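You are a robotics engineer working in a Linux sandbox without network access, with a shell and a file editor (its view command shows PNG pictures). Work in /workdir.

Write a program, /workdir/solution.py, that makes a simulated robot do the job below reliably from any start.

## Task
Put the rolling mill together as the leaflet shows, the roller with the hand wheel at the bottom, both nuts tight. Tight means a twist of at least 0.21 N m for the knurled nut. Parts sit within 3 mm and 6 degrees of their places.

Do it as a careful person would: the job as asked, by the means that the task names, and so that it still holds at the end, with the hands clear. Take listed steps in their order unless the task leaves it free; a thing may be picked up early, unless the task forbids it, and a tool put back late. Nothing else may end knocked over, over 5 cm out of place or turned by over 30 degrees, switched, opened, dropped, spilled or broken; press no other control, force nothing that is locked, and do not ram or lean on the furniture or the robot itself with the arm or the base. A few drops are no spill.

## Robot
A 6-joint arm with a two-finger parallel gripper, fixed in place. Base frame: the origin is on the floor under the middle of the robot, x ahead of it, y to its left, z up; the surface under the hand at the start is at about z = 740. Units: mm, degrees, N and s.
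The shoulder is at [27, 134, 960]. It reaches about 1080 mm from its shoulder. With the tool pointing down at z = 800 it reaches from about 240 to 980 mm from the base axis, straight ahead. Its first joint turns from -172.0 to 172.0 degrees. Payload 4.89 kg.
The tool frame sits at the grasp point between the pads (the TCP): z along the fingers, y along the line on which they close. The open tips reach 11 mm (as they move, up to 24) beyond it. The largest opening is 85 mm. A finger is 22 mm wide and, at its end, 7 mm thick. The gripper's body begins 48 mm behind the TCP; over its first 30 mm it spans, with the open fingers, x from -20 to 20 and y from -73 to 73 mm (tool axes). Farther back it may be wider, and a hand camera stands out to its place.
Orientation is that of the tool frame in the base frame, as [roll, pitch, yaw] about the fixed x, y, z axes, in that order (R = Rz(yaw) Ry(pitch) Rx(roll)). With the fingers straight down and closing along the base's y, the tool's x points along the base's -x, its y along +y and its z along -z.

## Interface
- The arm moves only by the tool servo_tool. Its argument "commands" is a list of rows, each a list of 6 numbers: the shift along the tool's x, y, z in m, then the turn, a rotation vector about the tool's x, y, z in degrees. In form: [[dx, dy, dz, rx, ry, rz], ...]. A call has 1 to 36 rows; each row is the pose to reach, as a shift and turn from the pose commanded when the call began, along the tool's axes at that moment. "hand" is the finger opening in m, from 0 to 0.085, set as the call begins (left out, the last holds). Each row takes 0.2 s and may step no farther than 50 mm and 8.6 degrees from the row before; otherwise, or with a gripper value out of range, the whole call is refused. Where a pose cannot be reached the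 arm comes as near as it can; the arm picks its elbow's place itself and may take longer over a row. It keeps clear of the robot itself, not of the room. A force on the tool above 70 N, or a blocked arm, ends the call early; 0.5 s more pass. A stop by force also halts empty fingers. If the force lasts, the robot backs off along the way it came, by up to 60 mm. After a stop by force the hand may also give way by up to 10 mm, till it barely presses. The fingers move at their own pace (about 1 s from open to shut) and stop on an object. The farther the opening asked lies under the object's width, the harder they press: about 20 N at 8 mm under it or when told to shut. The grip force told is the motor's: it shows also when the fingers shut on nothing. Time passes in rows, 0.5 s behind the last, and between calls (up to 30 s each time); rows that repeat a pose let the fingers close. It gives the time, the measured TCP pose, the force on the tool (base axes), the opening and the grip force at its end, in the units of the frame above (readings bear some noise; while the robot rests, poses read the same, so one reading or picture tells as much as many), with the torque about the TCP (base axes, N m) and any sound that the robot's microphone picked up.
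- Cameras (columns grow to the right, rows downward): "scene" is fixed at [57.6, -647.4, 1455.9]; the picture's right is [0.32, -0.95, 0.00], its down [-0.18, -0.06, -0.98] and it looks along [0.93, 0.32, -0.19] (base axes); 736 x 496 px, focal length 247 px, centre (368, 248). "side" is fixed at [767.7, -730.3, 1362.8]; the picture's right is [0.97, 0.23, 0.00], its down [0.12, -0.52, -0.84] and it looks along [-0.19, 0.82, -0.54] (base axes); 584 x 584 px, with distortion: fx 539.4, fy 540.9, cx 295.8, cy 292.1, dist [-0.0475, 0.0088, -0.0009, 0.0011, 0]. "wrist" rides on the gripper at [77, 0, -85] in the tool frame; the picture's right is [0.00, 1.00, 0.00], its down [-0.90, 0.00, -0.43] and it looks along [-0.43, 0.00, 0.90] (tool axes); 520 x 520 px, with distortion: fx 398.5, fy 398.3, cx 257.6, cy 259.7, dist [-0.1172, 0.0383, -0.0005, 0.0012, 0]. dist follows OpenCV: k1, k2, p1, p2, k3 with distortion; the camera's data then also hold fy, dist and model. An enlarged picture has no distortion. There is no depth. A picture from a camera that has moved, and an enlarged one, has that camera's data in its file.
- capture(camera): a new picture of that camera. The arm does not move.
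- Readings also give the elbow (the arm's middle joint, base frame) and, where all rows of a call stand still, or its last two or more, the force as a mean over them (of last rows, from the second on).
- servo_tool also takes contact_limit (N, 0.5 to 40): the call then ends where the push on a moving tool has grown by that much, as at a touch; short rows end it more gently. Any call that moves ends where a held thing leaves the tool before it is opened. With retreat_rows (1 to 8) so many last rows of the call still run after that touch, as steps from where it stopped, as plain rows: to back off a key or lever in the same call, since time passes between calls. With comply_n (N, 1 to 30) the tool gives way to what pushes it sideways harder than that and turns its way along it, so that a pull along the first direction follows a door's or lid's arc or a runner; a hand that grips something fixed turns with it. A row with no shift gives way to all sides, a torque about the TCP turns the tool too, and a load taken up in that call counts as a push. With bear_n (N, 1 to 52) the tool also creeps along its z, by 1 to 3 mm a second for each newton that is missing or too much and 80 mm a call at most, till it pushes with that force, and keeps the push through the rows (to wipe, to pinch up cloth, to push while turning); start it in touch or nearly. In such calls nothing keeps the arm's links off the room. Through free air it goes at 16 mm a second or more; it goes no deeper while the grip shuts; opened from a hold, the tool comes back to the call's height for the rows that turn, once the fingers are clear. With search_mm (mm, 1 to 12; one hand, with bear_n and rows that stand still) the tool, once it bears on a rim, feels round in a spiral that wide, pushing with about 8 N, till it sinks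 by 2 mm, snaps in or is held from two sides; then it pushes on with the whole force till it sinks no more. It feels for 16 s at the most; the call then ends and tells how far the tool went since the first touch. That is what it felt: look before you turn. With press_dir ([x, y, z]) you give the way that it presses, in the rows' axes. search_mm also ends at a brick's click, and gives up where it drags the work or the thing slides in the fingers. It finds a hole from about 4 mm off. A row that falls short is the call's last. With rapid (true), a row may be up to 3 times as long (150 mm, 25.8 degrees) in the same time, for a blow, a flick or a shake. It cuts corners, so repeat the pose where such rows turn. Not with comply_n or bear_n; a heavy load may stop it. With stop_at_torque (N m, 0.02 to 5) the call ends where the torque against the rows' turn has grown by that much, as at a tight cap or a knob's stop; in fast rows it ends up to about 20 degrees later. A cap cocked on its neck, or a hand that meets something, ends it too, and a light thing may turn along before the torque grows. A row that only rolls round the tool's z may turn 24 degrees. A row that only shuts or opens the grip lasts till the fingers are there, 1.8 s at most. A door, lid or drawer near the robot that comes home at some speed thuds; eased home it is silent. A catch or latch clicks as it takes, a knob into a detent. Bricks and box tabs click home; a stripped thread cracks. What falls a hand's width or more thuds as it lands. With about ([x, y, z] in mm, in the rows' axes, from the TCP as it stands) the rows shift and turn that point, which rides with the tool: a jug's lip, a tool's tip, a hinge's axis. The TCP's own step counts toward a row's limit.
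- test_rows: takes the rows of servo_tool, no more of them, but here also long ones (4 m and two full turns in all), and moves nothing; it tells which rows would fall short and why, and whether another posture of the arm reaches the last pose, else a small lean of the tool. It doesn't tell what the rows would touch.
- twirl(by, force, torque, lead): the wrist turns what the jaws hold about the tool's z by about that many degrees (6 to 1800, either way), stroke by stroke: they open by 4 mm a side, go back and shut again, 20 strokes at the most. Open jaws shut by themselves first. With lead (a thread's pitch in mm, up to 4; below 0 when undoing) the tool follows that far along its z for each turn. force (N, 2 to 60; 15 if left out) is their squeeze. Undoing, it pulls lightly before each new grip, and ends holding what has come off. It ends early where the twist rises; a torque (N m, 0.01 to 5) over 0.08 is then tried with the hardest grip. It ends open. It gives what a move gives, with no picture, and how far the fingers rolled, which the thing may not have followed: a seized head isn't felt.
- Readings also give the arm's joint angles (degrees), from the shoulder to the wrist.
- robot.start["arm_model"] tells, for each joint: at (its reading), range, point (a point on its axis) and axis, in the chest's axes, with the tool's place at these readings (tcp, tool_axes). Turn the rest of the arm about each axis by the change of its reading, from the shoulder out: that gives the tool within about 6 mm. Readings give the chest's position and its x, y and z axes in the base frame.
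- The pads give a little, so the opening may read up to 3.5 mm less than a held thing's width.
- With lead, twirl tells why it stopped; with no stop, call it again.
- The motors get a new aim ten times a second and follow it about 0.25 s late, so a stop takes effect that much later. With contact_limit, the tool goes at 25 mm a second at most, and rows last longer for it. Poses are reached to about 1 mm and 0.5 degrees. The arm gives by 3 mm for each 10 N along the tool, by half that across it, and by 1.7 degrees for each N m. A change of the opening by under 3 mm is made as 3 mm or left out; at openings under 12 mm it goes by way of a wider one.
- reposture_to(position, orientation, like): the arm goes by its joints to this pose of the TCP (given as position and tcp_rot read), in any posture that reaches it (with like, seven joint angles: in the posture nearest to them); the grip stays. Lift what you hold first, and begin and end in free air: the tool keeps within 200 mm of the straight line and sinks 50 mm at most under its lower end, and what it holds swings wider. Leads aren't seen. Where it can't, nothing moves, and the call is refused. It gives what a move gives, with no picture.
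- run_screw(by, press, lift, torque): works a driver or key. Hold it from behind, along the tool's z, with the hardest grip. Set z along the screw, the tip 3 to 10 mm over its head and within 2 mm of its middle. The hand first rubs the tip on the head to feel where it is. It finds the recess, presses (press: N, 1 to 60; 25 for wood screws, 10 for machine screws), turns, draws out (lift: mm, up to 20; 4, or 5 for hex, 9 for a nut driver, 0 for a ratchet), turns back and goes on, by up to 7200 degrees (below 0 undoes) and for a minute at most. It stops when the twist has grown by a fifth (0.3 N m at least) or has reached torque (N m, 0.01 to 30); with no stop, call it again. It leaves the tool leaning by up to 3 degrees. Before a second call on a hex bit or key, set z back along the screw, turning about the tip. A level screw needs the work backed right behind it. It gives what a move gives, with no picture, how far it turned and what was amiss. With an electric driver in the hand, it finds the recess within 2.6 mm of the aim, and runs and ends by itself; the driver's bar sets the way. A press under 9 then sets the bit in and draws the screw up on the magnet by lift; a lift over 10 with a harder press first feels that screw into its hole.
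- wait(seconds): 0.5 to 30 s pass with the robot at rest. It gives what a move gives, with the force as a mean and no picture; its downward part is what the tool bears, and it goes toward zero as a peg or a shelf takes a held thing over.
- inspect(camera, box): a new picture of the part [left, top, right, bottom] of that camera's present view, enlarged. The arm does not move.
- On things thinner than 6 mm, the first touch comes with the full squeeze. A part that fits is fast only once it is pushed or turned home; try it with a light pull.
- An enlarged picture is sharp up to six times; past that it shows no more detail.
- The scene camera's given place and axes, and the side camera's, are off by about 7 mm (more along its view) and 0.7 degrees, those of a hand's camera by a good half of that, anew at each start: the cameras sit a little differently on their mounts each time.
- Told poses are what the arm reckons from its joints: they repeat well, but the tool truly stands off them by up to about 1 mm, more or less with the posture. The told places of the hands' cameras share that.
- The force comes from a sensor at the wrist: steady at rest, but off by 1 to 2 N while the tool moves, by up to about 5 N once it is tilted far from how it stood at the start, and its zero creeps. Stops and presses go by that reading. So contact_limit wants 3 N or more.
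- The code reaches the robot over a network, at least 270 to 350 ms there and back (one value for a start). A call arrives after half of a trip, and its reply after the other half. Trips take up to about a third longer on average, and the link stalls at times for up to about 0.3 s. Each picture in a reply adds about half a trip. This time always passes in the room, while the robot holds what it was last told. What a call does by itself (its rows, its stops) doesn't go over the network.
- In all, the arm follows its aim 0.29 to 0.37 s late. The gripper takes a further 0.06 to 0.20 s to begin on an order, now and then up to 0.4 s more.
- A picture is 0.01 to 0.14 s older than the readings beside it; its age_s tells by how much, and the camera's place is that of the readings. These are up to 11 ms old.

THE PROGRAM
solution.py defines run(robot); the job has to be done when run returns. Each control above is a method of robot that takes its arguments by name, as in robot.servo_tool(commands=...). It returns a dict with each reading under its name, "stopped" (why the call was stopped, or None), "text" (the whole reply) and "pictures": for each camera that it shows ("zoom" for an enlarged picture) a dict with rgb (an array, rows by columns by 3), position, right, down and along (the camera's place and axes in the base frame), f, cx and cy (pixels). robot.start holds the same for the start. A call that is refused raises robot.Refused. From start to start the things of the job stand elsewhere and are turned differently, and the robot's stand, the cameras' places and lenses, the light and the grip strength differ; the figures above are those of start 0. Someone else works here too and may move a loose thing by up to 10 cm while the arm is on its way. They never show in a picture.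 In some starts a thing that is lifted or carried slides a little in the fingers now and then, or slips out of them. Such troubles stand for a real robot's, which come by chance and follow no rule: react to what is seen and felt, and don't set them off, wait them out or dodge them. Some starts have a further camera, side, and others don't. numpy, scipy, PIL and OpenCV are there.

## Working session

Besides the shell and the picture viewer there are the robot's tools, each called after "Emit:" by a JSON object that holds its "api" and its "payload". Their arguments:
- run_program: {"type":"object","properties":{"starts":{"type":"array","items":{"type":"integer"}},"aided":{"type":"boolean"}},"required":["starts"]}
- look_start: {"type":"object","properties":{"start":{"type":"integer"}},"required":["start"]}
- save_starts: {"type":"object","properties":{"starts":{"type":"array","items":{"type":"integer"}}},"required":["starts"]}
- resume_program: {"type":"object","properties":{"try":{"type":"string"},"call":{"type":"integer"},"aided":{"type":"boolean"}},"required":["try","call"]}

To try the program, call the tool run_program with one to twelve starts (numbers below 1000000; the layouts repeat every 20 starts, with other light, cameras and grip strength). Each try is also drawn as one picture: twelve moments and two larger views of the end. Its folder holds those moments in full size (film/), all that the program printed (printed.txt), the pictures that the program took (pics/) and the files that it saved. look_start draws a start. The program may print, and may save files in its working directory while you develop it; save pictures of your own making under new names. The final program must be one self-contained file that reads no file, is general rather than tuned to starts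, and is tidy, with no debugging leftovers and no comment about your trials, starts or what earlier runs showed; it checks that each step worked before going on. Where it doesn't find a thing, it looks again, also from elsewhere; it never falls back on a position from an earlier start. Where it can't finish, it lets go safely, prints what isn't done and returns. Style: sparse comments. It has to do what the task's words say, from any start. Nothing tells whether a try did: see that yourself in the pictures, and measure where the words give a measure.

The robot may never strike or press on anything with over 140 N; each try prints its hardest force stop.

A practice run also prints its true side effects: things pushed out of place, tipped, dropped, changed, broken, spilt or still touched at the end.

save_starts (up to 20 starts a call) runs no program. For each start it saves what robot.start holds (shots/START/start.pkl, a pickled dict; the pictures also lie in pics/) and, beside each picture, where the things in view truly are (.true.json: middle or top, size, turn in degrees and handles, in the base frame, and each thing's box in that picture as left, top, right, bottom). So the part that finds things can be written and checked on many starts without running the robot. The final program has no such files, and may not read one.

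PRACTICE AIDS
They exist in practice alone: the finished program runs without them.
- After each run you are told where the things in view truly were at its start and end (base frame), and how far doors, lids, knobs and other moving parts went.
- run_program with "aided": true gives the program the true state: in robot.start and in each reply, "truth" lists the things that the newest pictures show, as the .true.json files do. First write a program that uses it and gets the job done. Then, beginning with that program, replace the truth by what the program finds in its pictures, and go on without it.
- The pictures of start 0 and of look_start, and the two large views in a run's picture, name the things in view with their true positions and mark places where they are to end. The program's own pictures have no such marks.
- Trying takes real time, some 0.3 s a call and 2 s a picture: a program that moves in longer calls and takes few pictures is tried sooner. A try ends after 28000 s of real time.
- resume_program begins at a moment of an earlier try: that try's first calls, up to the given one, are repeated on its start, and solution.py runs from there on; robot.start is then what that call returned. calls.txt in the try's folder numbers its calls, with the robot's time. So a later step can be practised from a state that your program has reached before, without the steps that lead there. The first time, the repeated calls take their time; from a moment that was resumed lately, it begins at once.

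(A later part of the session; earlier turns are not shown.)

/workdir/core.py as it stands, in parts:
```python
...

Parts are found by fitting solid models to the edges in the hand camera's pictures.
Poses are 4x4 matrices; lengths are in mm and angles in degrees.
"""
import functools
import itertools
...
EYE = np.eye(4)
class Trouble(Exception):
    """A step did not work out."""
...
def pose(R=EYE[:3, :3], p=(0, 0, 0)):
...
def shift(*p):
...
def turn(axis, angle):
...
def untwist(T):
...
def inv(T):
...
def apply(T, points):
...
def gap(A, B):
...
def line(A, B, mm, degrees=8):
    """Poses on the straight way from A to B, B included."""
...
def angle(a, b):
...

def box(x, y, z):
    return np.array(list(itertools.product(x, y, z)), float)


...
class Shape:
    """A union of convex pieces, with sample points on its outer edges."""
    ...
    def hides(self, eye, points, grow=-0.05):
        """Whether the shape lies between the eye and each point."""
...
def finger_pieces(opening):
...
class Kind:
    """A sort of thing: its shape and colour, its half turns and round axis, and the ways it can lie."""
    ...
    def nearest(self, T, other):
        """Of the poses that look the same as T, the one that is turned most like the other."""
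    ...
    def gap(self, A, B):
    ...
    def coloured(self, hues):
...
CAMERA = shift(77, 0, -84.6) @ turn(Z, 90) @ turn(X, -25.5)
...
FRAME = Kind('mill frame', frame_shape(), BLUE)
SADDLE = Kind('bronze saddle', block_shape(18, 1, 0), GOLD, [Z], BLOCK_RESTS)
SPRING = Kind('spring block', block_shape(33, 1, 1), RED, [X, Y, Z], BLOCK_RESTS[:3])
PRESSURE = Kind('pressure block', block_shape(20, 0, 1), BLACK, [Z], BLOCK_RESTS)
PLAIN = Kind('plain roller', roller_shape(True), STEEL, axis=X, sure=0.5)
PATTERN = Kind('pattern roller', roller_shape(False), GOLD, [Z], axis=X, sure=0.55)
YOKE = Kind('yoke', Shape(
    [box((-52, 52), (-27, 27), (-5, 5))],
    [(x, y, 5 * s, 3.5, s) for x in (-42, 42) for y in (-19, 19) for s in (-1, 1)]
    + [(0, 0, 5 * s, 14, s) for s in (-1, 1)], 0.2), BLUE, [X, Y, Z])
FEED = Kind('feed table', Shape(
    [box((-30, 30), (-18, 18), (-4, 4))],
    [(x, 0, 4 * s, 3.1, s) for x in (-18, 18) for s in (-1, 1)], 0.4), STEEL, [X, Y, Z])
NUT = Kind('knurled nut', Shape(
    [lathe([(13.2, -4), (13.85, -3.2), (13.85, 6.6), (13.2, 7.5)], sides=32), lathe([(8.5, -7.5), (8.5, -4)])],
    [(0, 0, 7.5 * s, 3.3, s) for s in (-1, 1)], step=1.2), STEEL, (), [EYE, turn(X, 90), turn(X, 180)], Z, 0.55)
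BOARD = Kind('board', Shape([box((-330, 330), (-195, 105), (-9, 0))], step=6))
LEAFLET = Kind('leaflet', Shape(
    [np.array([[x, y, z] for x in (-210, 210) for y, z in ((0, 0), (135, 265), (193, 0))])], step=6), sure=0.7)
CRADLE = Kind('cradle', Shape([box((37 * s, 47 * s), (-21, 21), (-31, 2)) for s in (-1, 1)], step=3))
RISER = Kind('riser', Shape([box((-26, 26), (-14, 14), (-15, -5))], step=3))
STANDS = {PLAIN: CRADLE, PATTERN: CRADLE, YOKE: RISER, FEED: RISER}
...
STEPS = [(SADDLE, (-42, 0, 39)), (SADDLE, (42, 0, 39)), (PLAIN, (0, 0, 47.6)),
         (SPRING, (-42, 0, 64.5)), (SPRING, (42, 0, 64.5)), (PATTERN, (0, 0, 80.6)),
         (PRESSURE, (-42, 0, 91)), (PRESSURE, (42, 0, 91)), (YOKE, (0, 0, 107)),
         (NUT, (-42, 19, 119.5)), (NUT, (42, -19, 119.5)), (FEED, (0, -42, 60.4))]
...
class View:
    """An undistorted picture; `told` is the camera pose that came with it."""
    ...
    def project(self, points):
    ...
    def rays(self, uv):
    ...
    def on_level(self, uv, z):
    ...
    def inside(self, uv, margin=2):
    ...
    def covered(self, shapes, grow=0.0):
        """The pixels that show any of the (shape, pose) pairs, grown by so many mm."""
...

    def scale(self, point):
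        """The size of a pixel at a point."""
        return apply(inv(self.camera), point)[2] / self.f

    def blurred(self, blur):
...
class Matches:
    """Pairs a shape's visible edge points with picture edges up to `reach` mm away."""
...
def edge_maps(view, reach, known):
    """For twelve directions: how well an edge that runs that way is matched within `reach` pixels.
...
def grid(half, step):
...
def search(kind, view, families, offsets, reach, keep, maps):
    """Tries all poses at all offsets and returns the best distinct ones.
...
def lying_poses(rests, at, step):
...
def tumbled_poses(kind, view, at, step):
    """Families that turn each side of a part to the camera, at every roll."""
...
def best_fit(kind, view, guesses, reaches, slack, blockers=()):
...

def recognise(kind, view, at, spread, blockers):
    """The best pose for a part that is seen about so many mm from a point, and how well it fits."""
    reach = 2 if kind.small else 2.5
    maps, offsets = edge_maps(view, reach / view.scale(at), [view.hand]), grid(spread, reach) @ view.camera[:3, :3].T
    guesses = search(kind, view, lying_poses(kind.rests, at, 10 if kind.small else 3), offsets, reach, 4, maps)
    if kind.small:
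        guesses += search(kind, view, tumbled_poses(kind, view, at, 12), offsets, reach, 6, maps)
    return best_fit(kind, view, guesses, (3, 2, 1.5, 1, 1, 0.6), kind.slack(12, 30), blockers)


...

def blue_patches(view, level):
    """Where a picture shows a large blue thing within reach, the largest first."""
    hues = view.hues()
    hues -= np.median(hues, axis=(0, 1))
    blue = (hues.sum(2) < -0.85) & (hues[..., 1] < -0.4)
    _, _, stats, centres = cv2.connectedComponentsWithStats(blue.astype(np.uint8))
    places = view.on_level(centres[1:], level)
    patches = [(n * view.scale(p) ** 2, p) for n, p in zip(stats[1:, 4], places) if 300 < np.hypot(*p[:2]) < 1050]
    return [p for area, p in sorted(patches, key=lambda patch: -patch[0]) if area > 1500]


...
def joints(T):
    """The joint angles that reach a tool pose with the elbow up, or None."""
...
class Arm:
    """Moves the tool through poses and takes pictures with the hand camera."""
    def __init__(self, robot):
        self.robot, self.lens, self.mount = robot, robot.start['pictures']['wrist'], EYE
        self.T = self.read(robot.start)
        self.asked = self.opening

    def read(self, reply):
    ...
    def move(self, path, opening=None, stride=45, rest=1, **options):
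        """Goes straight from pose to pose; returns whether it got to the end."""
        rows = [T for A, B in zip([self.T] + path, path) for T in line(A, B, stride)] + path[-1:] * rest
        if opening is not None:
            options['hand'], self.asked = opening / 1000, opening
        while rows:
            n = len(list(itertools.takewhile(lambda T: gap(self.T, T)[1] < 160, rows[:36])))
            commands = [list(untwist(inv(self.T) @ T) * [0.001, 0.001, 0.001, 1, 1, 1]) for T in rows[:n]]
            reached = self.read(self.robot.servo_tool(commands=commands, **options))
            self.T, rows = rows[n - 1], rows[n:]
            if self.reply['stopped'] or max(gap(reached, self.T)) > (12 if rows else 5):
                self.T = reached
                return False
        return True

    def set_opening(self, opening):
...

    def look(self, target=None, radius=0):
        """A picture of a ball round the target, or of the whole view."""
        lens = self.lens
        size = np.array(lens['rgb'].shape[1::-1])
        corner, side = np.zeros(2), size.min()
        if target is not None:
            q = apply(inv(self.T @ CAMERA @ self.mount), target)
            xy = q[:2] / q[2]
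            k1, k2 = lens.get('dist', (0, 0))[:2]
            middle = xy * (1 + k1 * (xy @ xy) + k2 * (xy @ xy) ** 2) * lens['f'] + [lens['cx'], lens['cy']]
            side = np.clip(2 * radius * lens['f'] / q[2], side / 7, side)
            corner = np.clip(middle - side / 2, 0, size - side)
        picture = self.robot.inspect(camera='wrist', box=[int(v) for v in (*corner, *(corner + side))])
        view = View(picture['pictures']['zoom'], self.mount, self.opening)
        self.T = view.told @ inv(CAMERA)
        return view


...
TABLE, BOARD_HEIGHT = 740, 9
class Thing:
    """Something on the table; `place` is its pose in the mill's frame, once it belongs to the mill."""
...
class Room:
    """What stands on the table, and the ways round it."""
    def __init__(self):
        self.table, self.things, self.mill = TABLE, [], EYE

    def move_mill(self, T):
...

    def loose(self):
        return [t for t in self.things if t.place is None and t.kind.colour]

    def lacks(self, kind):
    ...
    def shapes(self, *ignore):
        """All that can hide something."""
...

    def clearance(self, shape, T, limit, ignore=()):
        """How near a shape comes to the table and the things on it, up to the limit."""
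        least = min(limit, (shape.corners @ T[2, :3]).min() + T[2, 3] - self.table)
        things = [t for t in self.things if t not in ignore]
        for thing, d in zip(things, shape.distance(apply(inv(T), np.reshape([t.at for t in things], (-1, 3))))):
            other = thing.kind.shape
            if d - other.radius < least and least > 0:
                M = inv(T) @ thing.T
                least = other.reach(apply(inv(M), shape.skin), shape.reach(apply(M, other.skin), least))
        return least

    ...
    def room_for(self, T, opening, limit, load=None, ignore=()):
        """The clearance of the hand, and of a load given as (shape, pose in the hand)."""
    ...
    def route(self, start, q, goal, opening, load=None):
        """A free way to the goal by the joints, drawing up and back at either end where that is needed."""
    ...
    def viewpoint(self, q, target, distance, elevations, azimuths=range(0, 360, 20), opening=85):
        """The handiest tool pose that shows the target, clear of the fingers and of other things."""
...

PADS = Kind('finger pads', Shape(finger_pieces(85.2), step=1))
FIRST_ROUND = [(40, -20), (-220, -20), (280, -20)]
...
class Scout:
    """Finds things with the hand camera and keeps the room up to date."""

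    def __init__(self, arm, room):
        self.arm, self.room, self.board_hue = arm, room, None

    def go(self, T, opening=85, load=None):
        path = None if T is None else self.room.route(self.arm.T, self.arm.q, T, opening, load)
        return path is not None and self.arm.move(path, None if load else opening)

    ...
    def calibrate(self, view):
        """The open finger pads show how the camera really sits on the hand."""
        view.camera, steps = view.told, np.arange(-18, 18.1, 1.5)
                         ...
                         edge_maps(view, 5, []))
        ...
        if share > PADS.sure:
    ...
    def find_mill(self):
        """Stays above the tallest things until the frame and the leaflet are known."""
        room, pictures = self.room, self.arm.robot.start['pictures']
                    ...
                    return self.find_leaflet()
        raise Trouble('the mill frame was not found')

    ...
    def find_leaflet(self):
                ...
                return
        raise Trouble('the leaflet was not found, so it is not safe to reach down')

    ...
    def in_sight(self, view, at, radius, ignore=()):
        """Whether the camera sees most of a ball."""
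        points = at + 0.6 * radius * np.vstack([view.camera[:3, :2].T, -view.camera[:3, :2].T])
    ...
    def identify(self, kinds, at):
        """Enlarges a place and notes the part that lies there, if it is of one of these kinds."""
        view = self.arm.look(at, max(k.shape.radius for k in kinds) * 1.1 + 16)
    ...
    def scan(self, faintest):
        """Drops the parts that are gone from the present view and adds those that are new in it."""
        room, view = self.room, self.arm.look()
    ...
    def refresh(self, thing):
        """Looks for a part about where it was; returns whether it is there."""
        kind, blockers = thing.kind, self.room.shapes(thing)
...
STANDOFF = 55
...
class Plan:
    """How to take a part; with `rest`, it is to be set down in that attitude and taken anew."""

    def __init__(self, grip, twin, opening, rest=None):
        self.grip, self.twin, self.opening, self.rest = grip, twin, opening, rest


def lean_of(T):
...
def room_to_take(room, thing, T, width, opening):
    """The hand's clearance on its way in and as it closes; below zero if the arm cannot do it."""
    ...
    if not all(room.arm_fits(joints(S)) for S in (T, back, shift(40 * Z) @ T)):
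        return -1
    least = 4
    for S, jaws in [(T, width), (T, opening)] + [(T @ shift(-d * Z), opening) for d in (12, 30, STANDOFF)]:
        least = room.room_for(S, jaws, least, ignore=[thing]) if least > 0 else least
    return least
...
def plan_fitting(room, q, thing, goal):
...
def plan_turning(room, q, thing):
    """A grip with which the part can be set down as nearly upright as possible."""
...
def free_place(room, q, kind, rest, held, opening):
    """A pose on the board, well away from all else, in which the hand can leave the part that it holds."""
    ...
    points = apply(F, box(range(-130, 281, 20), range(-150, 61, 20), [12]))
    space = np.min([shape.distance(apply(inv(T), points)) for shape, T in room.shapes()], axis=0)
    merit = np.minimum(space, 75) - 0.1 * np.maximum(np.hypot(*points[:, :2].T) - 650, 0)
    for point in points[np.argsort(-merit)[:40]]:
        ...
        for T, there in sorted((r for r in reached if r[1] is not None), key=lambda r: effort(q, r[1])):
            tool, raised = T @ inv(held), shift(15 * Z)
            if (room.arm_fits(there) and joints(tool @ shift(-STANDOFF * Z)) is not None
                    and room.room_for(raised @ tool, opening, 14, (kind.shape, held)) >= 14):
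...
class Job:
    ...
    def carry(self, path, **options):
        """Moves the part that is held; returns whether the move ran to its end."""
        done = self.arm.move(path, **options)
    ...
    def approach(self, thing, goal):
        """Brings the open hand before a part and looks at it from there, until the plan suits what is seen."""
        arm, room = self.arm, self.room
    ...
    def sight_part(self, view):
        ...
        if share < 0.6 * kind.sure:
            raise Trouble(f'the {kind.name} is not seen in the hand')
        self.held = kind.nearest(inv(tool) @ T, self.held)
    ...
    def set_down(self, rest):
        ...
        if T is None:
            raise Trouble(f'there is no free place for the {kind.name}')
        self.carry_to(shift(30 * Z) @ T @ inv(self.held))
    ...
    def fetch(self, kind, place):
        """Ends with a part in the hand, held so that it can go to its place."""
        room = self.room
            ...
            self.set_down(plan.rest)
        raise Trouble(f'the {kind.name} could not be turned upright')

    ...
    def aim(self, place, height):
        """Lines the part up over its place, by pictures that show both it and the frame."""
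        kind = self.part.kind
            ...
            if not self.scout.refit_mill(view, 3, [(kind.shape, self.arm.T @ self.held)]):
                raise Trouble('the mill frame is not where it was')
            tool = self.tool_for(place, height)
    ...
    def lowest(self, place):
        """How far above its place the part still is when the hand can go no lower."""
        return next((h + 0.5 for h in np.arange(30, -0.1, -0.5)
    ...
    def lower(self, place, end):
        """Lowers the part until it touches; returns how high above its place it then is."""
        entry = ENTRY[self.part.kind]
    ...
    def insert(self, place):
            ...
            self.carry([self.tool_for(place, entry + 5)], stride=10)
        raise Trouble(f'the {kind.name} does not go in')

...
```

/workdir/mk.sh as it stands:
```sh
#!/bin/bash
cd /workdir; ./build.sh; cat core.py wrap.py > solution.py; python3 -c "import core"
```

View /workdir/tmp/m.png

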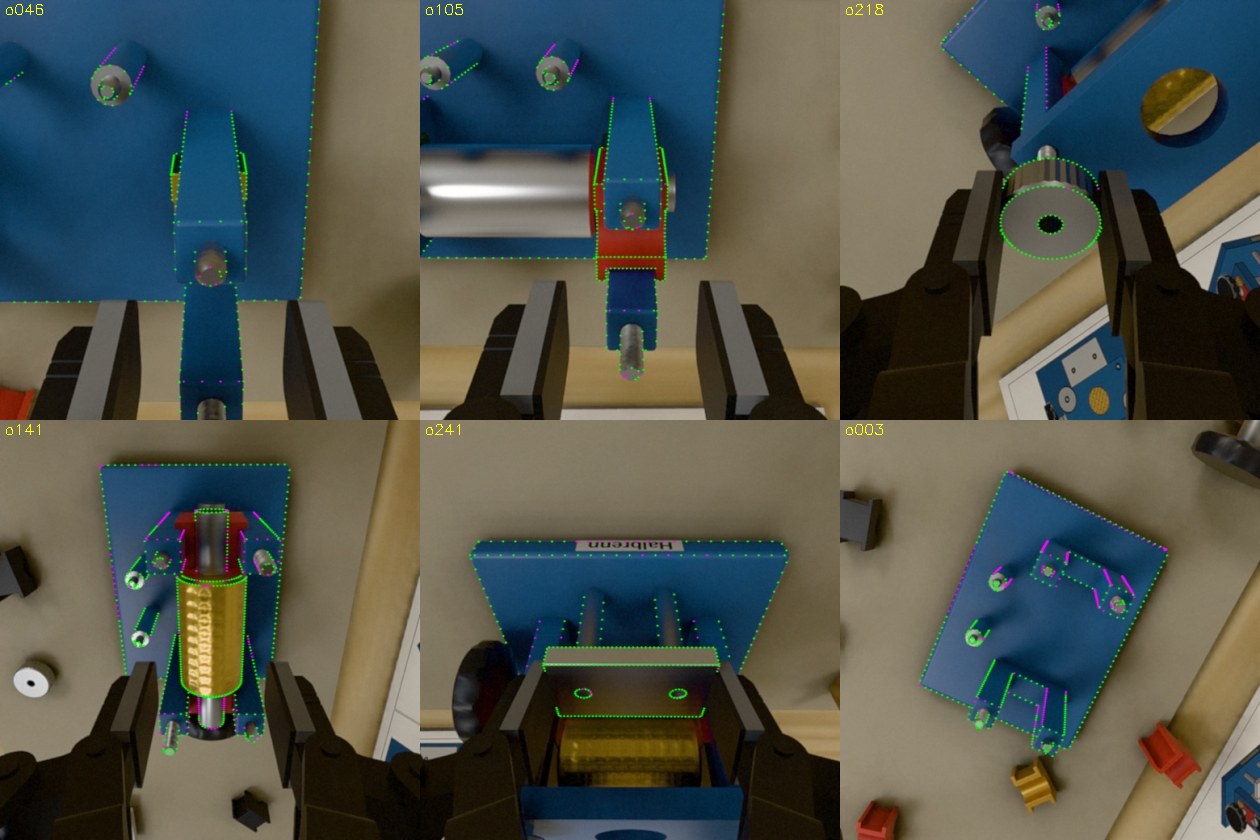

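```bash
cd /workdir; cp -r src tmp/src_v1; python3 - <<'E'
import re
def sub(f,a,b,n=1):
    s=open(f).read(); assert s.count(a)>=1,(f,a); open(f,'w').write(s.replace(a,b) if n==0 else s.replace(a,b,n))
# vision
sub('src/c_vision.py','''    def scale(self, point):''','''    def shows(self, points, blockers):
        """Which points are in the picture and not behind the hand or one of the (shape, pose) pairs."""
        shown = self.inside(self.project(points))
        for shape, T in [self.hand, *blockers]:
            shown[shown] = ~shape.hides(apply(inv(T), self.camera[:3, 3]), apply(inv(T), points[shown]))
        return shown

    def scale(self, point):''')
# search
s=open('src/d_search.py').read()
a=s.index('def recognise'); b=s.index('def blue_patches')
s=s[:a]+'''def levelled(kind, T):
    """The nearest pose in which a part rests on a level ground, and which of its axes is then upright."""
    T, up = max(((S, rest[2, :3]) for S in T @ kind.twins for rest in kind.rests), key=lambda c: c[0][2, :3] @ c[1])
    return T @ pose(Rotation.align_vectors([T[2, :3]], [up])[0].as_matrix()), np.abs(up) > 0.5


def recognise(kind, view, at, spread, blockers):
    """The best pose for a part that is seen about so many mm from a point, and how well it fits."""
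    def guesses(families, reach, keep):
        maps = edge_maps(view, reach / view.scale(at), [view.hand])
        return search(kind, view, families, grid(spread, reach) @ view.camera[:3, :3].T, reach, keep, maps)

    reaches, slack = (3, 2, 1.5, 1, 1, 0.6), kind.slack(12, 30)
    lying = guesses(lying_poses(kind.rests, at, 10 if kind.small else 3), 2 if kind.small else 2.5, 4)
    found = best_fit(kind, view, lying, reaches, slack, blockers)
    if kind.small or found[1] < kind.sure + 0.1:
        tumbled = guesses(tumbled_poses(kind, view, at, 12), 2 if kind.small else 4.5, 6)
        found = max(found, best_fit(kind, view, tumbled, reaches if kind.small else (6, 4, *reaches), slack, blockers),
                    key=lambda f: f[1])
    T, upright = levelled(kind, found[0])
    T, share = fit(kind.shape, T, [view], reaches[1:], np.r_[5, 5, 5, np.where(upright, 5, 0.05)], blockers)
    return (T, max(share, found[1])) if kind.small and share > found[1] - 0.05 else found


def oddness(view, mm):
    """How much each pixel stands out from its ground."""
    tones = np.log(view.blurred(0.7))
    d = tones - np.log(cv2.medianBlur(view.rgb, 2 * int(32 / mm) + 1).astype(np.float32) + 14)
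    odd = np.abs(d.mean(2)) + 2 * np.abs(d[..., 0] - d[..., 1]) + np.abs(d[..., 1] - d[..., 2])
    busy = np.sqrt(sum(cv2.Sobel(tones, cv2.CV_32F, *way) ** 2 for way in ((1, 0), (0, 1))).sum(2)) / 3
    return 0.6 * np.minimum(odd, 0.7) + 0.8 * np.minimum(busy, 0.7)


def spots(view, level, known):
    """Places where something small stands out from its ground, the plainest first."""
    mm = view.scale(view.on_level(view.size / 2, level)[0])
    strength = cv2.GaussianBlur(oddness(view, mm) * ~view.covered([view.hand, *known], 3), (0, 0), 8 / mm)
    centred = cv2.GaussianBlur(np.clip(strength - 0.25, 0, 0.25), (0, 0), 9 / mm)
    around = np.ones((2 * int(10 / mm) + 1,) * 2)
    strength = cv2.dilate(strength, around)
    peaks = np.argwhere((centred == cv2.dilate(centred, around)) & (centred > 0.02))
    return sorted([(strength[v, u], view.on_level([u, v], level)[0]) for v, u in peaks], key=lambda s: -s[0])


'''+s[b:]
open('src/d_search.py','w').write(s)
# arm
sub('src/e_arm.py','''        self.T = self.read(robot.start)
        self.asked = self.opening
''','''        self.T = self.read(robot.start)
''')
sub('src/e_arm.py',"options['hand'], self.asked = opening / 1000, opening","options['hand'] = opening / 1000")
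sub('src/e_arm.py','''    def look(self''','''    def twirl(self, **options):
        self.T = self.read(self.robot.twirl(**options))
        return self.reply

    def look(self''')
# room
sub('src/f_room.py',"self.table, self.things, self.mill = TABLE, [], EYE","self.table, self.things, self.mill, self.failed_grips = TABLE, [], EYE, []")
sub('src/f_room.py','''    def loose(self):
        return [t for t in self.things if t.place is None and t.kind.colour]
''','''    def loose(self, kind=None):
        return [t for t in self.things if t.place is None and t.kind.colour and kind in (None, t.kind)]

    def is_at(self, kind, T, place):
        return np.all(np.less(kind.gap(T, self.mill @ place), (2.4, 4.5)))
''')
sub('src/f_room.py','''    def clearance(self''','''    def space(self, points):
        """How far each point is from all that stands on the board."""
        return np.min([shape.distance(apply(inv(T), points)) for shape, T in self.shapes()], axis=0)

    def clearance(self''')
sub('src/h_grips.py',"""    space = np.min([shape.distance(apply(inv(T), points)) for shape, T in room.shapes()], axis=0)
    merit = np.minimum(space, 75)""","""    merit = np.minimum(room.space(points), 75)""")
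sub('src/h_grips.py',"shift(15 * Z)\n","shift(20 * Z)\n")
sub('src/h_grips.py',"""        return -1
    least = 4""","""        return -1
    if any(np.all(np.less(gap(T, S), (6, 12))) for S in room.failed_grips[-3:]):
        return -1
    least = 4""")
E
cat > src/g_scout.py <<'E'


# ---------------------------------------------------------------- finding things

PADS = Kind('finger pads', Shape(finger_pieces(85.2), step=1))
FIRST_ROUND = [(40, -20), (-220, -20), (280, -20)]
SECOND_ROUND = [(130, -130), (130, 80), (370, 90), (370, -130), (-110, -130), (-110, 80), (-330, -20)]


class Scout:
    """Finds things with the hand camera and keeps the room up to date."""

    def __init__(self, arm, room):
        self.arm, self.room, self.board_hue = arm, room, None

    def go(self, T, opening=85):
        path = None if T is None else self.room.route(self.arm.T, self.arm.q, T, opening)
        return path is not None and self.arm.move(path, opening)

    def face(self, target, distance, elevations=(80, 68), azimuths=range(0, 360, 20)):
        return self.go(self.room.viewpoint(self.arm.q, target, distance, elevations, azimuths))

    def circle(self, target, distance):
        """Faces a point in the mill from each side in turn, the nearest side first."""
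        F = self.room.mill
        outward = apply(inv(F), target) - Y
        for side in sorted((90, 0, 180, 270), key=lambda a: turn(Z, a)[:3, 0] @ outward):
            if self.face(target, distance, (60, 72), heading(F) + side + np.array([0, -15, 15, -30, 30])):
                yield side

    def calibrate(self, view):
        """The open finger pads show how the camera really sits on the hand."""
        view.camera, steps = view.told, np.arange(-18, 18.1, 1.5)
        guesses = search(PADS, view, [[view.told @ inv(CAMERA)]], box(steps, steps, steps), 1.5, 1,
                         edge_maps(view, 5, []))
        T, share = best_fit(PADS, view, guesses, (2, 1.5, 1, 1, 0.6, 0.5, 0.5), (30, 30, 30, 1, 1, 1), None)
        if share > PADS.sure:
            self.arm.mount = inv(CAMERA) @ inv(T) @ view.told
            view.camera = view.told @ self.arm.mount
        return share > PADS.sure

    def find_mill(self):
        """Stays above the tallest things until the frame and the leaflet are known."""
        room, pictures = self.room, self.arm.robot.start['pictures']
        hints = [p for name in ('scene', 'side') if name in pictures
                 for p in blue_patches(View(pictures[name]), TABLE + 40)[:2]]
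        hints += [apply(turn(Z, a), [r, 0, TABLE + 40]) for r in (620, 800) for a in (20, 0, -20, -40, -60, 40)]
        room.table = TABLE + 270
        for hint in hints:
            view = self.face(hint, 400) and self.arm.look()
            room.things = [Thing(FRAME, EYE, EYE)]
            if view and self.calibrate(view) and self.locate_mill(view, hint):
                room.things.append(Thing(BOARD, room.mill))
                return self.find_leaflet()
            room.things = []
        raise Trouble('the mill frame was not found')

    def locate_mill(self, view, hint):
        room, on_board = self.room, np.r_[hint[:2], TABLE + BOARD_HEIGHT]
        guesses = search(FRAME, view, lying_poses([EYE], on_board, 5), grid(160, 5), 6, 5,
                         edge_maps(view, 6, [view.hand]))
        T, share = best_fit(FRAME, view, guesses, (8, 5, 3, 2), (30, 30, 6, 1, 1, 30))
        if share < FRAME.sure or not view.inside(view.project(T[:3, 3]), 80)[0]:
            return False
        room.move_mill(T)
        return self.refit_mill(self.arm.look(apply(T, 40 * Z), 125), 8)

    def refit_mill(self, view, reach=3, blockers=()):
        room = self.room
        level = shift(room.mill[:3, 3]) @ turn(Z, heading(room.mill))
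        slack = np.array([0.5, 0.5, 0.25, 0.1, 0.1, 0.3]) * reach
        T, share = fit(FRAME.shape, room.mill, [view], (reach, 2, 1.2, 0.8, 0.6), slack,
                       room.shapes(room.things[0]) + list(blockers), level)
        if share > 0.45:
            room.move_mill(T)
        return share > 0.45

    def review_mill(self):
        centre = apply(self.room.mill, 40 * Z)
        if self.face(centre, 400) and not self.refit_mill(self.arm.look(centre, 125), 8):
            self.locate_mill(self.arm.look(), centre)

    def find_leaflet(self):
        room, F = self.room, self.room.mill
        poses = [[F @ shift(0, 170, -BOARD_HEIGHT) @ turn(Z, yaw)] for yaw in range(-15, 16)]
        for station in FIRST_ROUND + SECOND_ROUND:
            view = self.face(apply(F, [*station, 0]), 430) and self.arm.look()
            if not view:
                continue
            known = room.shapes()
            guesses = search(LEAFLET, view, poses, grid(150, 3) @ F[:3, :3].T, 3, 6,
                             edge_maps(view, 3, [view.hand, *known]))
            T, share = best_fit(LEAFLET, view, guesses, (4, 3, 2), (30, 30, 0.5, 0.2, 0.2, 30), known)
            bare = view.covered([(BOARD.shape, F)]) & ~view.covered([view.hand, *known])
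            if share > LEAFLET.sure and view.inside(view.project(T[:3, 3]), 0)[0] and bare.any():
                room.things.append(Thing(LEAFLET, T))
                room.table, self.board_hue = F[2, 3] - BOARD_HEIGHT, np.median(view.hues()[bare], axis=0)
                return
        raise Trouble('the leaflet was not found, so it is not safe to reach down')

    def tinted(self, kind, view, T, blockers):
        """Whether what would show of a part has its colour."""
        v, u = np.nonzero(view.covered([(kind.shape, T)]))
        v, u = v[::1 + len(v) // 1500], u[::1 + len(v) // 1500]
        points = view.camera[:3, 3] + view.rays(np.c_[u, v]) * view.scale(T[:3, 3]) * view.f
        shown = view.shows(points, blockers)
        return shown.sum() > 10 and kind.coloured(np.median(view.hues()[v, u][shown], axis=0) - self.board_hue)

    def in_sight(self, view, at, radius, ignore=()):
        """Whether the camera sees most of a ball."""
        points = at + 0.6 * radius * np.vstack([view.camera[:3, :2].T, -view.camera[:3, :2].T])
        return view.inside(view.project(points)).all() and view.shows(points, self.room.shapes(*ignore)).sum() > 2

    def identify(self, kinds, at, spread):
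        """Enlarges a place and notes the part that lies there, if it is of one of these kinds."""
        room, view = self.room, self.arm.look(at, max(k.shape.radius for k in kinds) * 1.1 + spread + 4)
        (u, v), r = view.project(at)[0].astype(int), int(14 / view.scale(at))
        hues = view.hues()[max(v - r, 0):v + r, max(u - r, 0):u + r] - self.board_hue
        found = []
        for kind in kinds:
            if hues.size and kind.coloured(hues).mean() > 0.2 and not any(share > 0.78 for share, _, _ in found):
                T, share = recognise(kind, view, at, spread, room.shapes())
                if share > kind.sure and room.space(T[None, :3, 3]) > -2 and self.tinted(kind, view, T, room.shapes()):
                    found.append((share, kind, T))
        if found:
            _, kind, T = max(found, key=lambda f: f[0])
            stand = STANDS.get(kind)
            if stand and abs(T[2, 3] + stand.shape.low[2] - room.mill[2, 3]) < 5 and room.space(T[None, :3, 3]) > 25:
                room.things.append(Thing(stand, T))
            room.things.append(Thing(kind, T))
        return bool(found)

    def scan(self, faintest):
        """Drops the parts that are gone from the present view and adds those that are new in it."""
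        room, view = self.room, self.arm.look()
        for thing in room.loose():
            kind = thing.kind
            if self.in_sight(view, thing.at, kind.shape.radius, [thing]) and fit(
                    kind.shape, thing.T, [view], (2.5, 1.5), kind.slack(3, 3), room.shapes(thing))[1] < 0.4:
                room.things.remove(thing)
        level = room.mill[2, 3] + 8
        middle = view.on_level(view.size / 2, level + 12)[0]
        for kind in filter(room.lacks, (PLAIN, PATTERN, YOKE, FEED)):
            known = [(t.kind.shape, t.T) for t in room.things if t.kind not in (BOARD, CRADLE, RISER)]
            guesses = search(kind, view, lying_poses([EYE], middle, 6), grid(270, 6), 5, 4,
                             edge_maps(view, 5, [view.hand, *known]))
            fits = [fit(kind.shape, T, [view], (6, 4, 2.5, 1.5), kind.slack(20, 10), known) for T in guesses]
            for T, share in sorted(fits, key=lambda f: -f[1]):
                if (share > 0.6 * kind.sure and view.inside(view.project(apply(T, kind.shape.corners)), 0).all()
                        and self.tinted(kind, view, T, known) and self.identify([kind], T[:3, 3], 16)):
                    break
        for strength, at in spots(view, level, room.shapes()):
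            kinds = list(filter(room.lacks, (NUT, SPRING, SADDLE, PRESSURE)))
            x, y, _ = apply(inv(room.mill), at)
            if (kinds and strength > faintest and abs(x) < 480 and -260 < y < 330 and self.in_sight(view, at, 30)
                    and all(np.linalg.norm(t.at - at) > 20 for t in room.loose())):
                self.identify(kinds, at, 12)

    def strays(self, kind, view, mm):
        """The pixels that have a part's colour where nothing that is known would show it."""
        hues, things = view.hues() - self.board_hue, [t for t in self.room.things if t.kind.colour]
        odd = (oddness(view, mm) > 0.25) | view.covered([(t.kind.shape, t.T) for t in things])
        for thing in things:
            odd &= ~(view.covered([(thing.kind.shape, thing.T)], 1) & thing.kind.coloured(hues))
        return odd & kind.coloured(hues)

    def search_mill(self, kind):
        """Looks from all sides for a part that lies on, in or close by the mill."""
        room, centre = self.room, apply(self.room.mill, 50 * Z)
        points = apply(room.mill, box(range(-132, 133, 6), range(-120, 103, 6), range(6, 140, 6)))
        space = np.minimum(room.space(points), points[:, 2] - room.mill[2, 3])
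        points = points[(space > 3) & (space < 20)]
        votes = np.zeros(len(points))
        for _ in self.circle(centre, 300):
            view = self.arm.look()
            mm, shown = view.scale(centre), view.shows(points, room.shapes())
            strays = cv2.GaussianBlur(self.strays(kind, view, mm) * 1.0, (0, 0), kind.shape.radius / 4 / mm)
            u, v = view.project(points[shown]).astype(int).T
            votes[shown] += strays[v, u] - 0.3
        for _ in range(3):
            at = points[votes.argmax()]
            if votes.max() < 0.2 or any(self.identify([kind], at, 6 + kind.shape.radius / 3)
                                        for _ in self.circle(at, 230)):
                return
            votes[np.linalg.norm(points - at, axis=1) < 25] = 0

    def survey(self, kinds, near=None):
        """Looks over the table until all parts of these kinds are known, first where one was lost."""
        room, F = self.room, self.room.mill
        if near is not None:
            if self.face(np.r_[near[:2], F[2, 3]], 400, (80, 68, 55)):
                self.scan(0.5)
            for kind in filter(room.lacks, kinds):
                self.search_mill(kind)
        stations = [(apply(F, [*s, 0]), 430, (80, 68), 0.56) for s in FIRST_ROUND]
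        stations += [(apply(F, [*s, 0]), 340, (65, 80), 0.42) for s in SECOND_ROUND]
        for target, distance, elevations, faintest in stations:
            if any(map(room.lacks, kinds)) and self.face(target, distance, elevations):
                self.scan(faintest)

    def refresh(self, thing):
        """Looks for a part about where it was; returns whether it is there."""
        kind, blockers = thing.kind, self.room.shapes(thing)
        view = self.arm.look(thing.at, kind.shape.radius * 1.1 + 12)
        T, share = fit(kind.shape, thing.T, [view], (4, 3, 2, 1.2, 0.8, 0.6), kind.slack(8, 15), blockers)
        if kind.small or share < kind.sure:
            T, share = max((T, share - 0.06), recognise(kind, view, thing.at, 8, blockers), key=lambda f: f[1])
        if share > 0.85 * kind.sure and self.tinted(kind, view, T, blockers):
            thing.T = kind.nearest(T, thing.T)
            return True
        return False

    def sits(self, kind, place):
        """Whether the camera sees a part in its place, and not stuck above it or upside down."""
        room = self.room
        view = self.arm.look((room.mill @ place)[:3, 3], kind.shape.radius + 40)
        self.refit_mill(view, 3, [(kind.shape, room.mill @ place)])
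        goal, blockers = room.mill @ place, room.shapes()
        reaches, slack = (2.5, 1.5, 1, 0.6), kind.slack(1, 3) * [0.5, 0.5, 3, 1, 1, 1]
        T, share = fit(kind.shape, goal, [view], reaches, slack, blockers)
        rivals = [shift(h * Z) @ goal for h in range(5, 26, 4)] + [goal @ turn(X, 180)]
        return (share > max(kind.sure, best_fit(kind, view, rivals, reaches, slack, blockers)[1] - 0.06)
                and room.is_at(kind, T, place) and self.tinted(kind, view, T, blockers))

    def confirm(self, kind, place):
        """Looks whether a part is in its place, from several sides if need be; it then belongs to the mill."""
        room = self.room
        found = [t for t in room.loose(kind) if room.is_at(kind, t.T, place)]
        there = found or self.sits(kind, place) or any(
            self.sits(kind, place) for _ in self.circle((room.mill @ place)[:3, 3], 230))
        if there:
            room.things = [t for t in room.things if t not in found] + [Thing(kind, room.mill @ place, place)]
        return bool(there)
E
cat > src/i_job.py <<'E'


# ---------------------------------------------------------------- the job

SQUEEZE, TIGHT = 14, 0.33
# How far above its place a part begins to be a close fit.
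ENTRY = {SADDLE: 72, SPRING: 54, PRESSURE: 21, PLAIN: 17, PATTERN: 17, YOKE: 17.1, NUT: 7.1, FEED: 6.6}
NUDGES = [(0, 0, 0), (0, 0, 0), (0.8, 0, 0), (-0.8, 0, 0), (0, 0.8, 0), (0, -0.8, 0)]


class Job:
    """`part` is the kind of part in the hand, `held` its pose there, and `left_at` where one was last seen."""

    def __init__(self, robot):
        self.arm, self.room = Arm(robot), Room()
        self.scout = Scout(self.arm, self.room)
        self.mishaps = Trouble, robot.Refused
        self.part = self.held = self.plan = self.left_at = None
        self.tight = False

    def room_at(self, T, limit):
        """The clearance of the hand with its part."""
        return self.room.room_for(T, self.plan.grip.width, limit, (self.part.shape, self.held))

    def carry(self, path, **options):
        """Moves the part that is held; returns whether the move ran to its end."""
        done = self.arm.move(path, **options)
        if self.arm.opening < self.plan.grip.width - 8:
            name = self.part.name
            self.leave()
            raise Trouble(f'the {name} slipped out of the fingers')
        return done

    def carry_to(self, T):
        path = self.room.route(self.arm.T, self.arm.q, T, self.plan.grip.width, (self.part.shape, self.held))
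        if path is None or not self.carry(path, stride=30):
            raise Trouble(f'there is no free way for the {self.part.name}')

    def draw_back(self):
        arm = self.arm
        way = next((d for d in range(STANDOFF, 130, 10)
                    if self.room.room_for(arm.T @ shift(-d * Z), 85, 8) >= 8), STANDOFF)
        arm.move([arm.T @ shift(-12 * Z), arm.T @ shift(-way * Z)], stride=20)

    def leave(self):
        self.part, self.left_at = None, (self.arm.T @ self.held)[:3, 3]
        self.draw_back()

    def let_go(self, margin=8):
        self.arm.set_opening(self.plan.grip.width + margin)
        self.leave()

    def choose(self, kind, goal):
        """The nearest part of a kind that the hand has room to take, and how."""
        room = self.room
        for thing in sorted(room.loose(kind), key=lambda t: gap(t.T, goal)[0]):
            self.left_at = thing.at
            plan = plan_fitting(room, self.arm.q, thing, goal) or plan_turning(room, self.arm.q, thing)
            if plan:
                return thing, plan
        room.failed_grips = []
        raise Trouble(f'no {kind.name} was found that the hand has room to take')

    def approach(self, kind, goal):
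        """Brings the open hand before a part and looks at it from there, until the plan suits what is seen."""
        room = self.room
        for _ in range(4):
            thing, plan = self.choose(kind, goal)
            before = plan.tool(thing)
            if not self.scout.go(before @ shift(-STANDOFF * Z), plan.opening):
                room.failed_grips.append(before)
                continue
            if not self.scout.refresh(thing):
                room.things.remove(thing)
                raise Trouble(f'the {kind.name} is no longer where it was')
            T = plan.tool(thing)
            if np.all(np.less(gap(T, before), (10, 15))) and room_to_take(
                    room, thing, T, plan.grip.width, plan.opening) > 0:
                return thing, plan
        raise Trouble(f'the hand could not line up with the {kind.name}')

    def take(self, thing, plan):
        arm, T, width = self.arm, plan.tool(thing), plan.grip.width
        arm.move([T @ shift(-40 * Z)], stride=15)
        if not arm.move(line(arm.T, T @ shift(-6 * Z), 5) + line(T @ shift(-6 * Z), T, 2), contact_limit=6):
            arm.move([arm.T @ shift(-1.5 * Z)])
        if gap(arm.T, T)[0] < 5:
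            arm.set_opening(width - SQUEEZE)
            if width - 5 < arm.opening < width + 2.5:
                self.room.things.remove(thing)
                self.part, self.plan, self.held = thing.kind, plan, inv(arm.T) @ thing.T @ plan.twin
                return
            arm.set_opening(plan.opening)
        self.room.failed_grips.append(T)
        self.draw_back()
        raise Trouble(f'the fingers did not get hold of the {thing.kind.name}')

    def lift(self):
        """Draws the part up, or back along the fingers, until it is clear of other things."""
        T = self.arm.T
        way = max(Z, -T[:3, 2], key=lambda w: round(min(self.room_at(shift(d * w) @ T, 2) for d in range(6, 61, 6))))
        length = next((d for d in range(40, 140, 10) if self.room_at(shift(d * way) @ T, 10) >= 10), 140)
        if not self.carry([shift(length * way) @ T], stride=5, contact_limit=20):
            self.room.failed_grips.append(T)
            self.carry([T], stride=3, contact_limit=10)
            name = self.part.name
            self.let_go()
            raise Trouble(f'the {name} is caught on something')

    def sight_part(self, view):
        """Finds how the part sits between the pads; returns whether it is seen."""
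        kind, tool = self.part, view.told @ inv(CAMERA)
        T, closing = tool @ self.held, np.abs(self.held[1, :3]) > 0.7
        slack = kind.slack(1, 1) * np.r_[np.where(closing, 1, 6), np.where(closing, 15, 2)]
        steps = np.arange(-12, 12.1, 1.5)
        poses = [[T @ turn(self.held[1, :3], a)] for a in range(-44, 45, 4)]
        guesses = search(kind, view, poses, box(steps, [0], steps) @ tool[:3, :3].T, 1.5, 4,
                         edge_maps(view, 1.5 / view.scale(T[:3, 3]), [view.hand]))
        T, share = best_fit(kind, view, [T] + guesses, (2.5, 1.5, 1, 0.6, 0.5), slack, self.room.shapes())
        if share > 0.75 * kind.sure:
            self.held = kind.nearest(inv(tool) @ T, self.held)
        return share > 0.75 * kind.sure

    def look_at_part(self, around):
        return self.arm.look((self.arm.T @ self.held)[:3, 3], self.part.shape.radius + around)

    def set_down(self):
        """Puts the part on a free place of the board."""
        arm, kind = self.arm, self.part
        T = free_place(self.room, arm.q, kind, self.plan.rest, self.held, self.plan.grip.width + 12)
        if T is None:
            raise Trouble(f'there is no free place for the {kind.name}')
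        self.carry_to(shift(30 * Z) @ T @ inv(self.held))
        self.sight_part(self.look_at_part(12))
        tool = T @ inv(self.held)
        self.carry([shift(20 * Z) @ tool], stride=10)
        self.carry(line(arm.T, shift(4 * Z) @ tool, 4) + line(shift(4 * Z) @ tool, shift(-2 * Z) @ tool, 1),
                   contact_limit=4)
        self.room.things.append(Thing(kind, arm.T @ self.held))
        self.let_go(12)

    def free_hand(self):
        """Sets down what the hand holds: on a free place if it can, else on whatever is under it."""
        with contextlib.suppress(*self.mishaps):
            if self.part:
                self.lift()
                self.set_down()
        with contextlib.suppress(*self.mishaps):
            if self.part:
                self.carry([shift(-250 * Z) @ self.arm.T], stride=3, contact_limit=4)
                self.let_go()

    def fetch(self, kind, place):
        """Ends with a part in the hand, held so that it can go to its place."""
        for _ in range(4):
            self.take(*self.approach(kind, self.room.mill @ place))
            if self.plan.fitting:
                return
            self.lift()
            self.set_down()
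        raise Trouble(f'the {kind.name} could not be turned upright')

    def tool_for(self, place, height):
        return self.room.mill @ shift(height * Z) @ place @ inv(self.held)

    def offset(self, place):
        """Where the part in the hand is, seen from its place."""
        return (inv(self.room.mill @ place) @ self.arm.T @ self.held)[:3, 3]

    def lowest(self, place):
        """How far above its place the part still is when the hand can go no lower."""
        return next((h + 0.5 for h in np.arange(30, -0.1, -0.5)
                     if self.room.room_for(self.tool_for(place, h), self.plan.grip.width + 2, 1.5) < 1.5), 0)

    def aim(self, place, height):
        """Lines the part up over its place, by pictures that show both it and the frame."""
        kind, arm, room = self.part, self.arm, self.room
        for _ in range(4):
            view = self.look_at_part(40)
            if not self.sight_part(view):
                raise Trouble(f'the {kind.name} is not seen in the hand')
            if not self.scout.refit_mill(view, 3, [(kind.shape, arm.T @ self.held)]):
                raise Trouble('the mill frame is not where it was')
            tool = self.tool_for(place, height)
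            askew = kind is NUT and (lean_of(self.held) > 3.5 or abs(self.held[0, 3]) > 1.5)
            if askew or self.lowest(place) > min(ENTRY[kind] - 5, 24) or joints(tool) is None:
                raise Trouble(f'the {kind.name} has slid too far in the fingers')
            miss = np.abs(apply(tool @ self.held, kind.shape.corners) - apply(arm.T @ self.held, kind.shape.corners))
            self.carry([tool], stride=10, rest=2)
            if np.all(miss.max(0) < (0.5, 0.5, 2)):
                return

    def lower(self, place, end):
        """Lowers the part until it touches; returns how high above its place it then is."""
        now, heights = self.offset(place)[2], []
        while not heights or now > end:
            now = max(end, now - (4 if end + 7 < now < ENTRY[self.part] - 3 else 1))
            heights.append(now)
        self.carry([self.tool_for(place, h) for h in heights], contact_limit=7)
        return self.offset(place)[2]

    def insert(self, place):
        kind, entry = self.part, ENTRY[self.part]
        before = shift(0, -35, entry + 10) if kind is FEED else shift((130 - place[2, 3] - kind.shape.low[2]) * Z)
        self.lift()
        self.carry_to(self.tool_for(before @ place, 0))
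        for nudge in NUDGES:
            aim = shift(nudge) @ place
            self.aim(aim, entry + 3)
            end = self.lowest(aim) or -1.5
            height = self.lower(aim, end)
            if height < max(end, 0) + 2.5 or kind is NUT and height < entry + 1.5:
                return
            self.carry([self.tool_for(aim, entry + 5)], stride=5, contact_limit=15)
        raise Trouble(f'the {kind.name} does not go in')

    def screw(self, place):
        """Runs the nut down its stud and tightens it, keeping the fingers level with it."""
        arm, start, height, sunk = self.arm, self.arm.T, max(self.offset(place)[2], 0), 0
        for _ in range(5):
            reply = arm.twirl(by=1800, force=20, torque=TIGHT, lead=1)
            if reply['stopped']:
                self.tight = 'torque asked' in reply['stopped']
                return
            sunk = min(sunk + reply['fingers rolled'] / 360, height)
            arm.move([shift(-sunk * Z) @ NUT.nearest(start, arm.T)], stride=3, contact_limit=10)

    def attempt(self, kind, place):
        room = self.room
        self.tight = False
        if kind is not NUT and any(room.is_at(kind, t.T, place) for t in room.loose(kind)):
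            self.left_at = (room.mill @ place)[:3, 3]
            return
        self.fetch(kind, place)
        if kind is not NUT or np.any(np.abs(self.offset(place)) > (2, 2, ENTRY[NUT] + 2)):
            self.insert(place)
        if kind is NUT:
            self.screw(place)
        self.let_go()

    def step(self, kind, place):
        """Fits one part; after a mishap it frees the hand, looks round and begins anew."""
        room, scout = self.room, self.scout
        self.left_at = None
        for again in range(7):
            try:
                if again:
                    self.free_hand()
                    scout.review_mill()
                scout.survey([kind], self.left_at)
                self.attempt(kind, place)
            except self.mishaps as mishap:
                print(f'Starting the step anew: {mishap}.')
            near = self.left_at is not None and np.hypot(*(self.left_at - (room.mill @ place)[:3, 3])[:2]) < 30
            if near and not self.part and (self.tight or kind is not NUT) and scout.confirm(kind, place):
                return
        raise Trouble(f'the {kind.name} could not be fitted')


def run(robot):
    job, steps = Job(robot), list(STEPS)
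    try:
        job.scout.find_mill()
        job.scout.survey([kind for kind, _ in STEPS])
        while steps:
            job.step(steps[0][0], shift(steps[0][1]))
            del steps[0]
        print('The mill is put together and both nuts are tight.')
    except job.mishaps as mishap:
        print(f'Stopped: {mishap}. Not fitted: {", ".join(kind.name for kind, _ in steps)}.')
        job.free_hand()
    if job.room.things:
        with contextlib.suppress(*job.mishaps):
            job.scout.face(apply(job.room.mill, 60 * Z), 350)
E
python3 - <<'E'
def sub(f,a,b,n=1):
    s=open(f).read(); assert s.count(a)>=1,(f,a); open(f,'w').write(s.replace(a,b,n))
sub('src/a_geom.py','import functools','import contextlib\nimport functools')
sub('src/a_geom.py','def box(','''def heading(T):
    return np.degrees(np.arctan2(T[1, 0], T[0, 0]))


def box(''')
sub('src/h_grips.py','''    """How to take a part; with `rest`, it is to be set down in that attitude and taken anew."""

    def __init__(self, grip, twin, opening, rest=None):
        self.grip, self.twin, self.opening, self.rest = grip, twin, opening, rest
''','''    """How to take a part, and in which attitude to set it down if it does not go straight into the mill."""

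    def __init__(self, grip, twin, opening, rest):
        self.grip, self.twin, self.opening = grip, twin, opening
        self.fitting, self.rest = rest is None, EYE if rest is None else rest

    def tool(self, thing):
        return thing.T @ self.twin @ self.grip.tool
''')
E
cat > wrap.py <<'E'


# ---- development logging
import pickle, time, traceback
_log=open('log.txt','w'); _S={'robot':None,'n':0,'views':{}, 'job':None,'t0':time.time()}
np.set_printoptions(precision=2,suppress=True,linewidth=200)
def L(*a):
    print(*a,file=_log); _log.flush()
_print=print
def print(*a): _print(*a); L('PRINT',*a)
class _Robot:
    def __init__(s,r): s._r=r; s.start=r.start; s.Refused=r.Refused
    def __getattr__(s,n):
        f=getattr(s._r,n)
        def call(**k):
            r=f(**k); _S['n']+=1; _S['reply']=r
            if n!='inspect':
                o={a:(round(b,4) if isinstance(b,float) else b) for a,b in k.items() if a!='commands'}
                extra={a:b for a,b in r.items() if a not in ('time','position','tcp_rot','contact_force','mean force','torque','opening','grasp_force','joint angles','elbow','chest position','chest axes','stopped','text','pictures','truth')}
                L(f"  [{_S['n']}] {n} {len(k.get('commands',[]))} {o} t={r['time']:.0f} p={r['position']} F={r['contact_force']} op={r['opening']} g={r['grasp_force']}",('STOP '+str(r['stopped'])[:130]) if r['stopped'] else '', extra or '')
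            return r
        return call
def _draw(view,items,name):
    im=np.clip(255*(view.rgb[:,:,::-1]/255.)**(1/1.3),0,255).astype(np.uint8).copy()
    for shape,T,bl in items:
        m=Matches(view,shape,T,0.8,bl)
        if not m.count: continue
        for (u,v),w,o in zip(view.project(apply(T,m.p)),m.weight,m.offset):
            cv2.circle(im,(int(u*16),int(v*16)),12,(0,255,0) if w>0.2 and abs(o)<max(0.35,0.8*m.mm) else (255,0,255),-1,cv2.LINE_AA,4)
    cv2.imwrite(name+'.jpg',im)
_look=Arm.look
def look(s,*a,**k):
    v=_look(s,*a,**k); v.n=_S['n']; v.fits={}; v.all=[]; _flush(); _S['view']=v
    j=_S['job']; p=dict(_S['reply']['pictures']['zoom']); p['rgb']=cv2.imencode('.png',p['rgb'])[1]
    v.rec=dict(pic=p,mount=s.mount,opening=s.opening,things=[(t.kind.name,t.T,t.place) for t in j.room.things],mill=j.room.mill,held=j.held,part=j.part and j.part.name,truth=_S['reply'].get('truth'),hue=j.scout.board_hue,args=a,table=j.room.table,q=s.q)
    pickle.dump(v.rec,open(f'v{v.n:03d}.pkl','wb'))
    return v
Arm.look=look
def _flush():
    v=_S.get('view')
    if v is not None: _draw(v,[f[1:] for f in v.fits.values()],f'o{v.n:03d}')
_fit=fit
def fit(shape,T,views,reaches=(4,2.5,1.5,.8,.6),slack=(30,)*6,blockers=(),anchor=None):
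    T,s=_fit(shape,T,views,reaches,slack,blockers,anchor); v=views[0]; v.all.append((shape,T,s))
    if s>v.fits.get(id(shape),(0,))[0]: v.fits[id(shape)]=(s,shape,T,blockers)
    return T,s
_names={id(k.shape):k.name for k in globals().copy().values() if isinstance(k,Kind)}
def _shares():
    v=_S['view']; return f'v{v.n} '+' '.join(f'{_names[i]}={f[0]:.2f}' for i,f in v.fits.items())
def _rel(T): return untwist(inv(_S['job'].room.mill)@T)
def _hook(cls,name,after):
    f=getattr(cls,name)
    def g(s,*a,**k):
        try: r=f(s,*a,**k)
        except Trouble as e:
            L(f'{name}: TROUBLE {e}',_shares()); raise
        L(f'{name}:',*after(s,r,*a,**k)); return r
    setattr(cls,name,g)
def _sits(s,r,k,p):
    fs=[(T,sh) for shape,T,sh in _S['view'].all if shape is k.shape]; G=s.room.mill@p
    return r,k.name,untwist(inv(G)@k.nearest(fs[0][0],G)),f'{fs[0][1]:.2f}','rivals',' '.join(f'{(inv(G)@T)[2,3]:.0f}:{sh:.2f}' for T,sh in fs[1:]),_shares(),f"real {time.time()-_S['t0']:.0f}"
_hook(Scout,'calibrate',lambda s,r,v:(r,untwist(s.arm.mount),_shares()))
_hook(Scout,'refit_mill',lambda s,r,*a:(r,untwist(s.room.mill),_shares()))
_hook(Scout,'find_leaflet',lambda s,r:(_rel(s.room.things[-1].T),s.board_hue,_shares()))
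_hook(Scout,'identify',lambda s,r,k,at,sp:(r,_rel(shift(at))[:3],_shares()))
_hook(Scout,'search_mill',lambda s,r,k:(k.name,s.room.lacks(k)))
_hook(Scout,'survey',lambda s,r,k,near=None:([f'\n    {t.kind.name} {_rel(t.T)[:3]} tilt {angle(t.kind.nearest(t.T,EYE)[:3,2],Z):.0f}' for t in s.room.loose() if t.kind in k] if near is not None or len(k)>1 else []))
_hook(Scout,'refresh',lambda s,r,t:(r,_rel(t.T),_shares()))
_hook(Scout,'sits',_sits)
_hook(Job,'approach',lambda s,r,k,g:(k.name,'direct' if r[1].fitting else f'rest {untwist(r[1].rest)[3:]}',f'w={r[1].grip.width} open={r[1].opening} cost={r[1].grip.cost} lean={lean_of(r[1].tool(r[0])):.0f}'))
_hook(Job,'take',lambda s,r,*a:(untwist(s.held),))
_hook(Job,'sight_part',lambda s,r,v:(r,untwist(s.held),_shares()))
_hook(Job,'aim',lambda s,r,p,h:(_rel(s.arm.T@s.held),))
_hook(Job,'lower',lambda s,r,p,e:(f'end {e:.1f} got {r:.1f}',))
_hook(Job,'set_down',lambda s,r:(_rel(s.room.things[-1].T),))
_init=Job.__init__
def init(s,r): _init(s,r); _S['job']=s
Job.__init__=init
_run=run
def run(robot):
    try: _run(_Robot(robot))
    except Exception: L(traceback.format_exc()); _print(traceback.format_exc()[-300:])
    _flush()
E
./mk.sh; python3 -m pyflakes core.py 2>&1 | head
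```

```text
python3.13: No module named pyflakes
```

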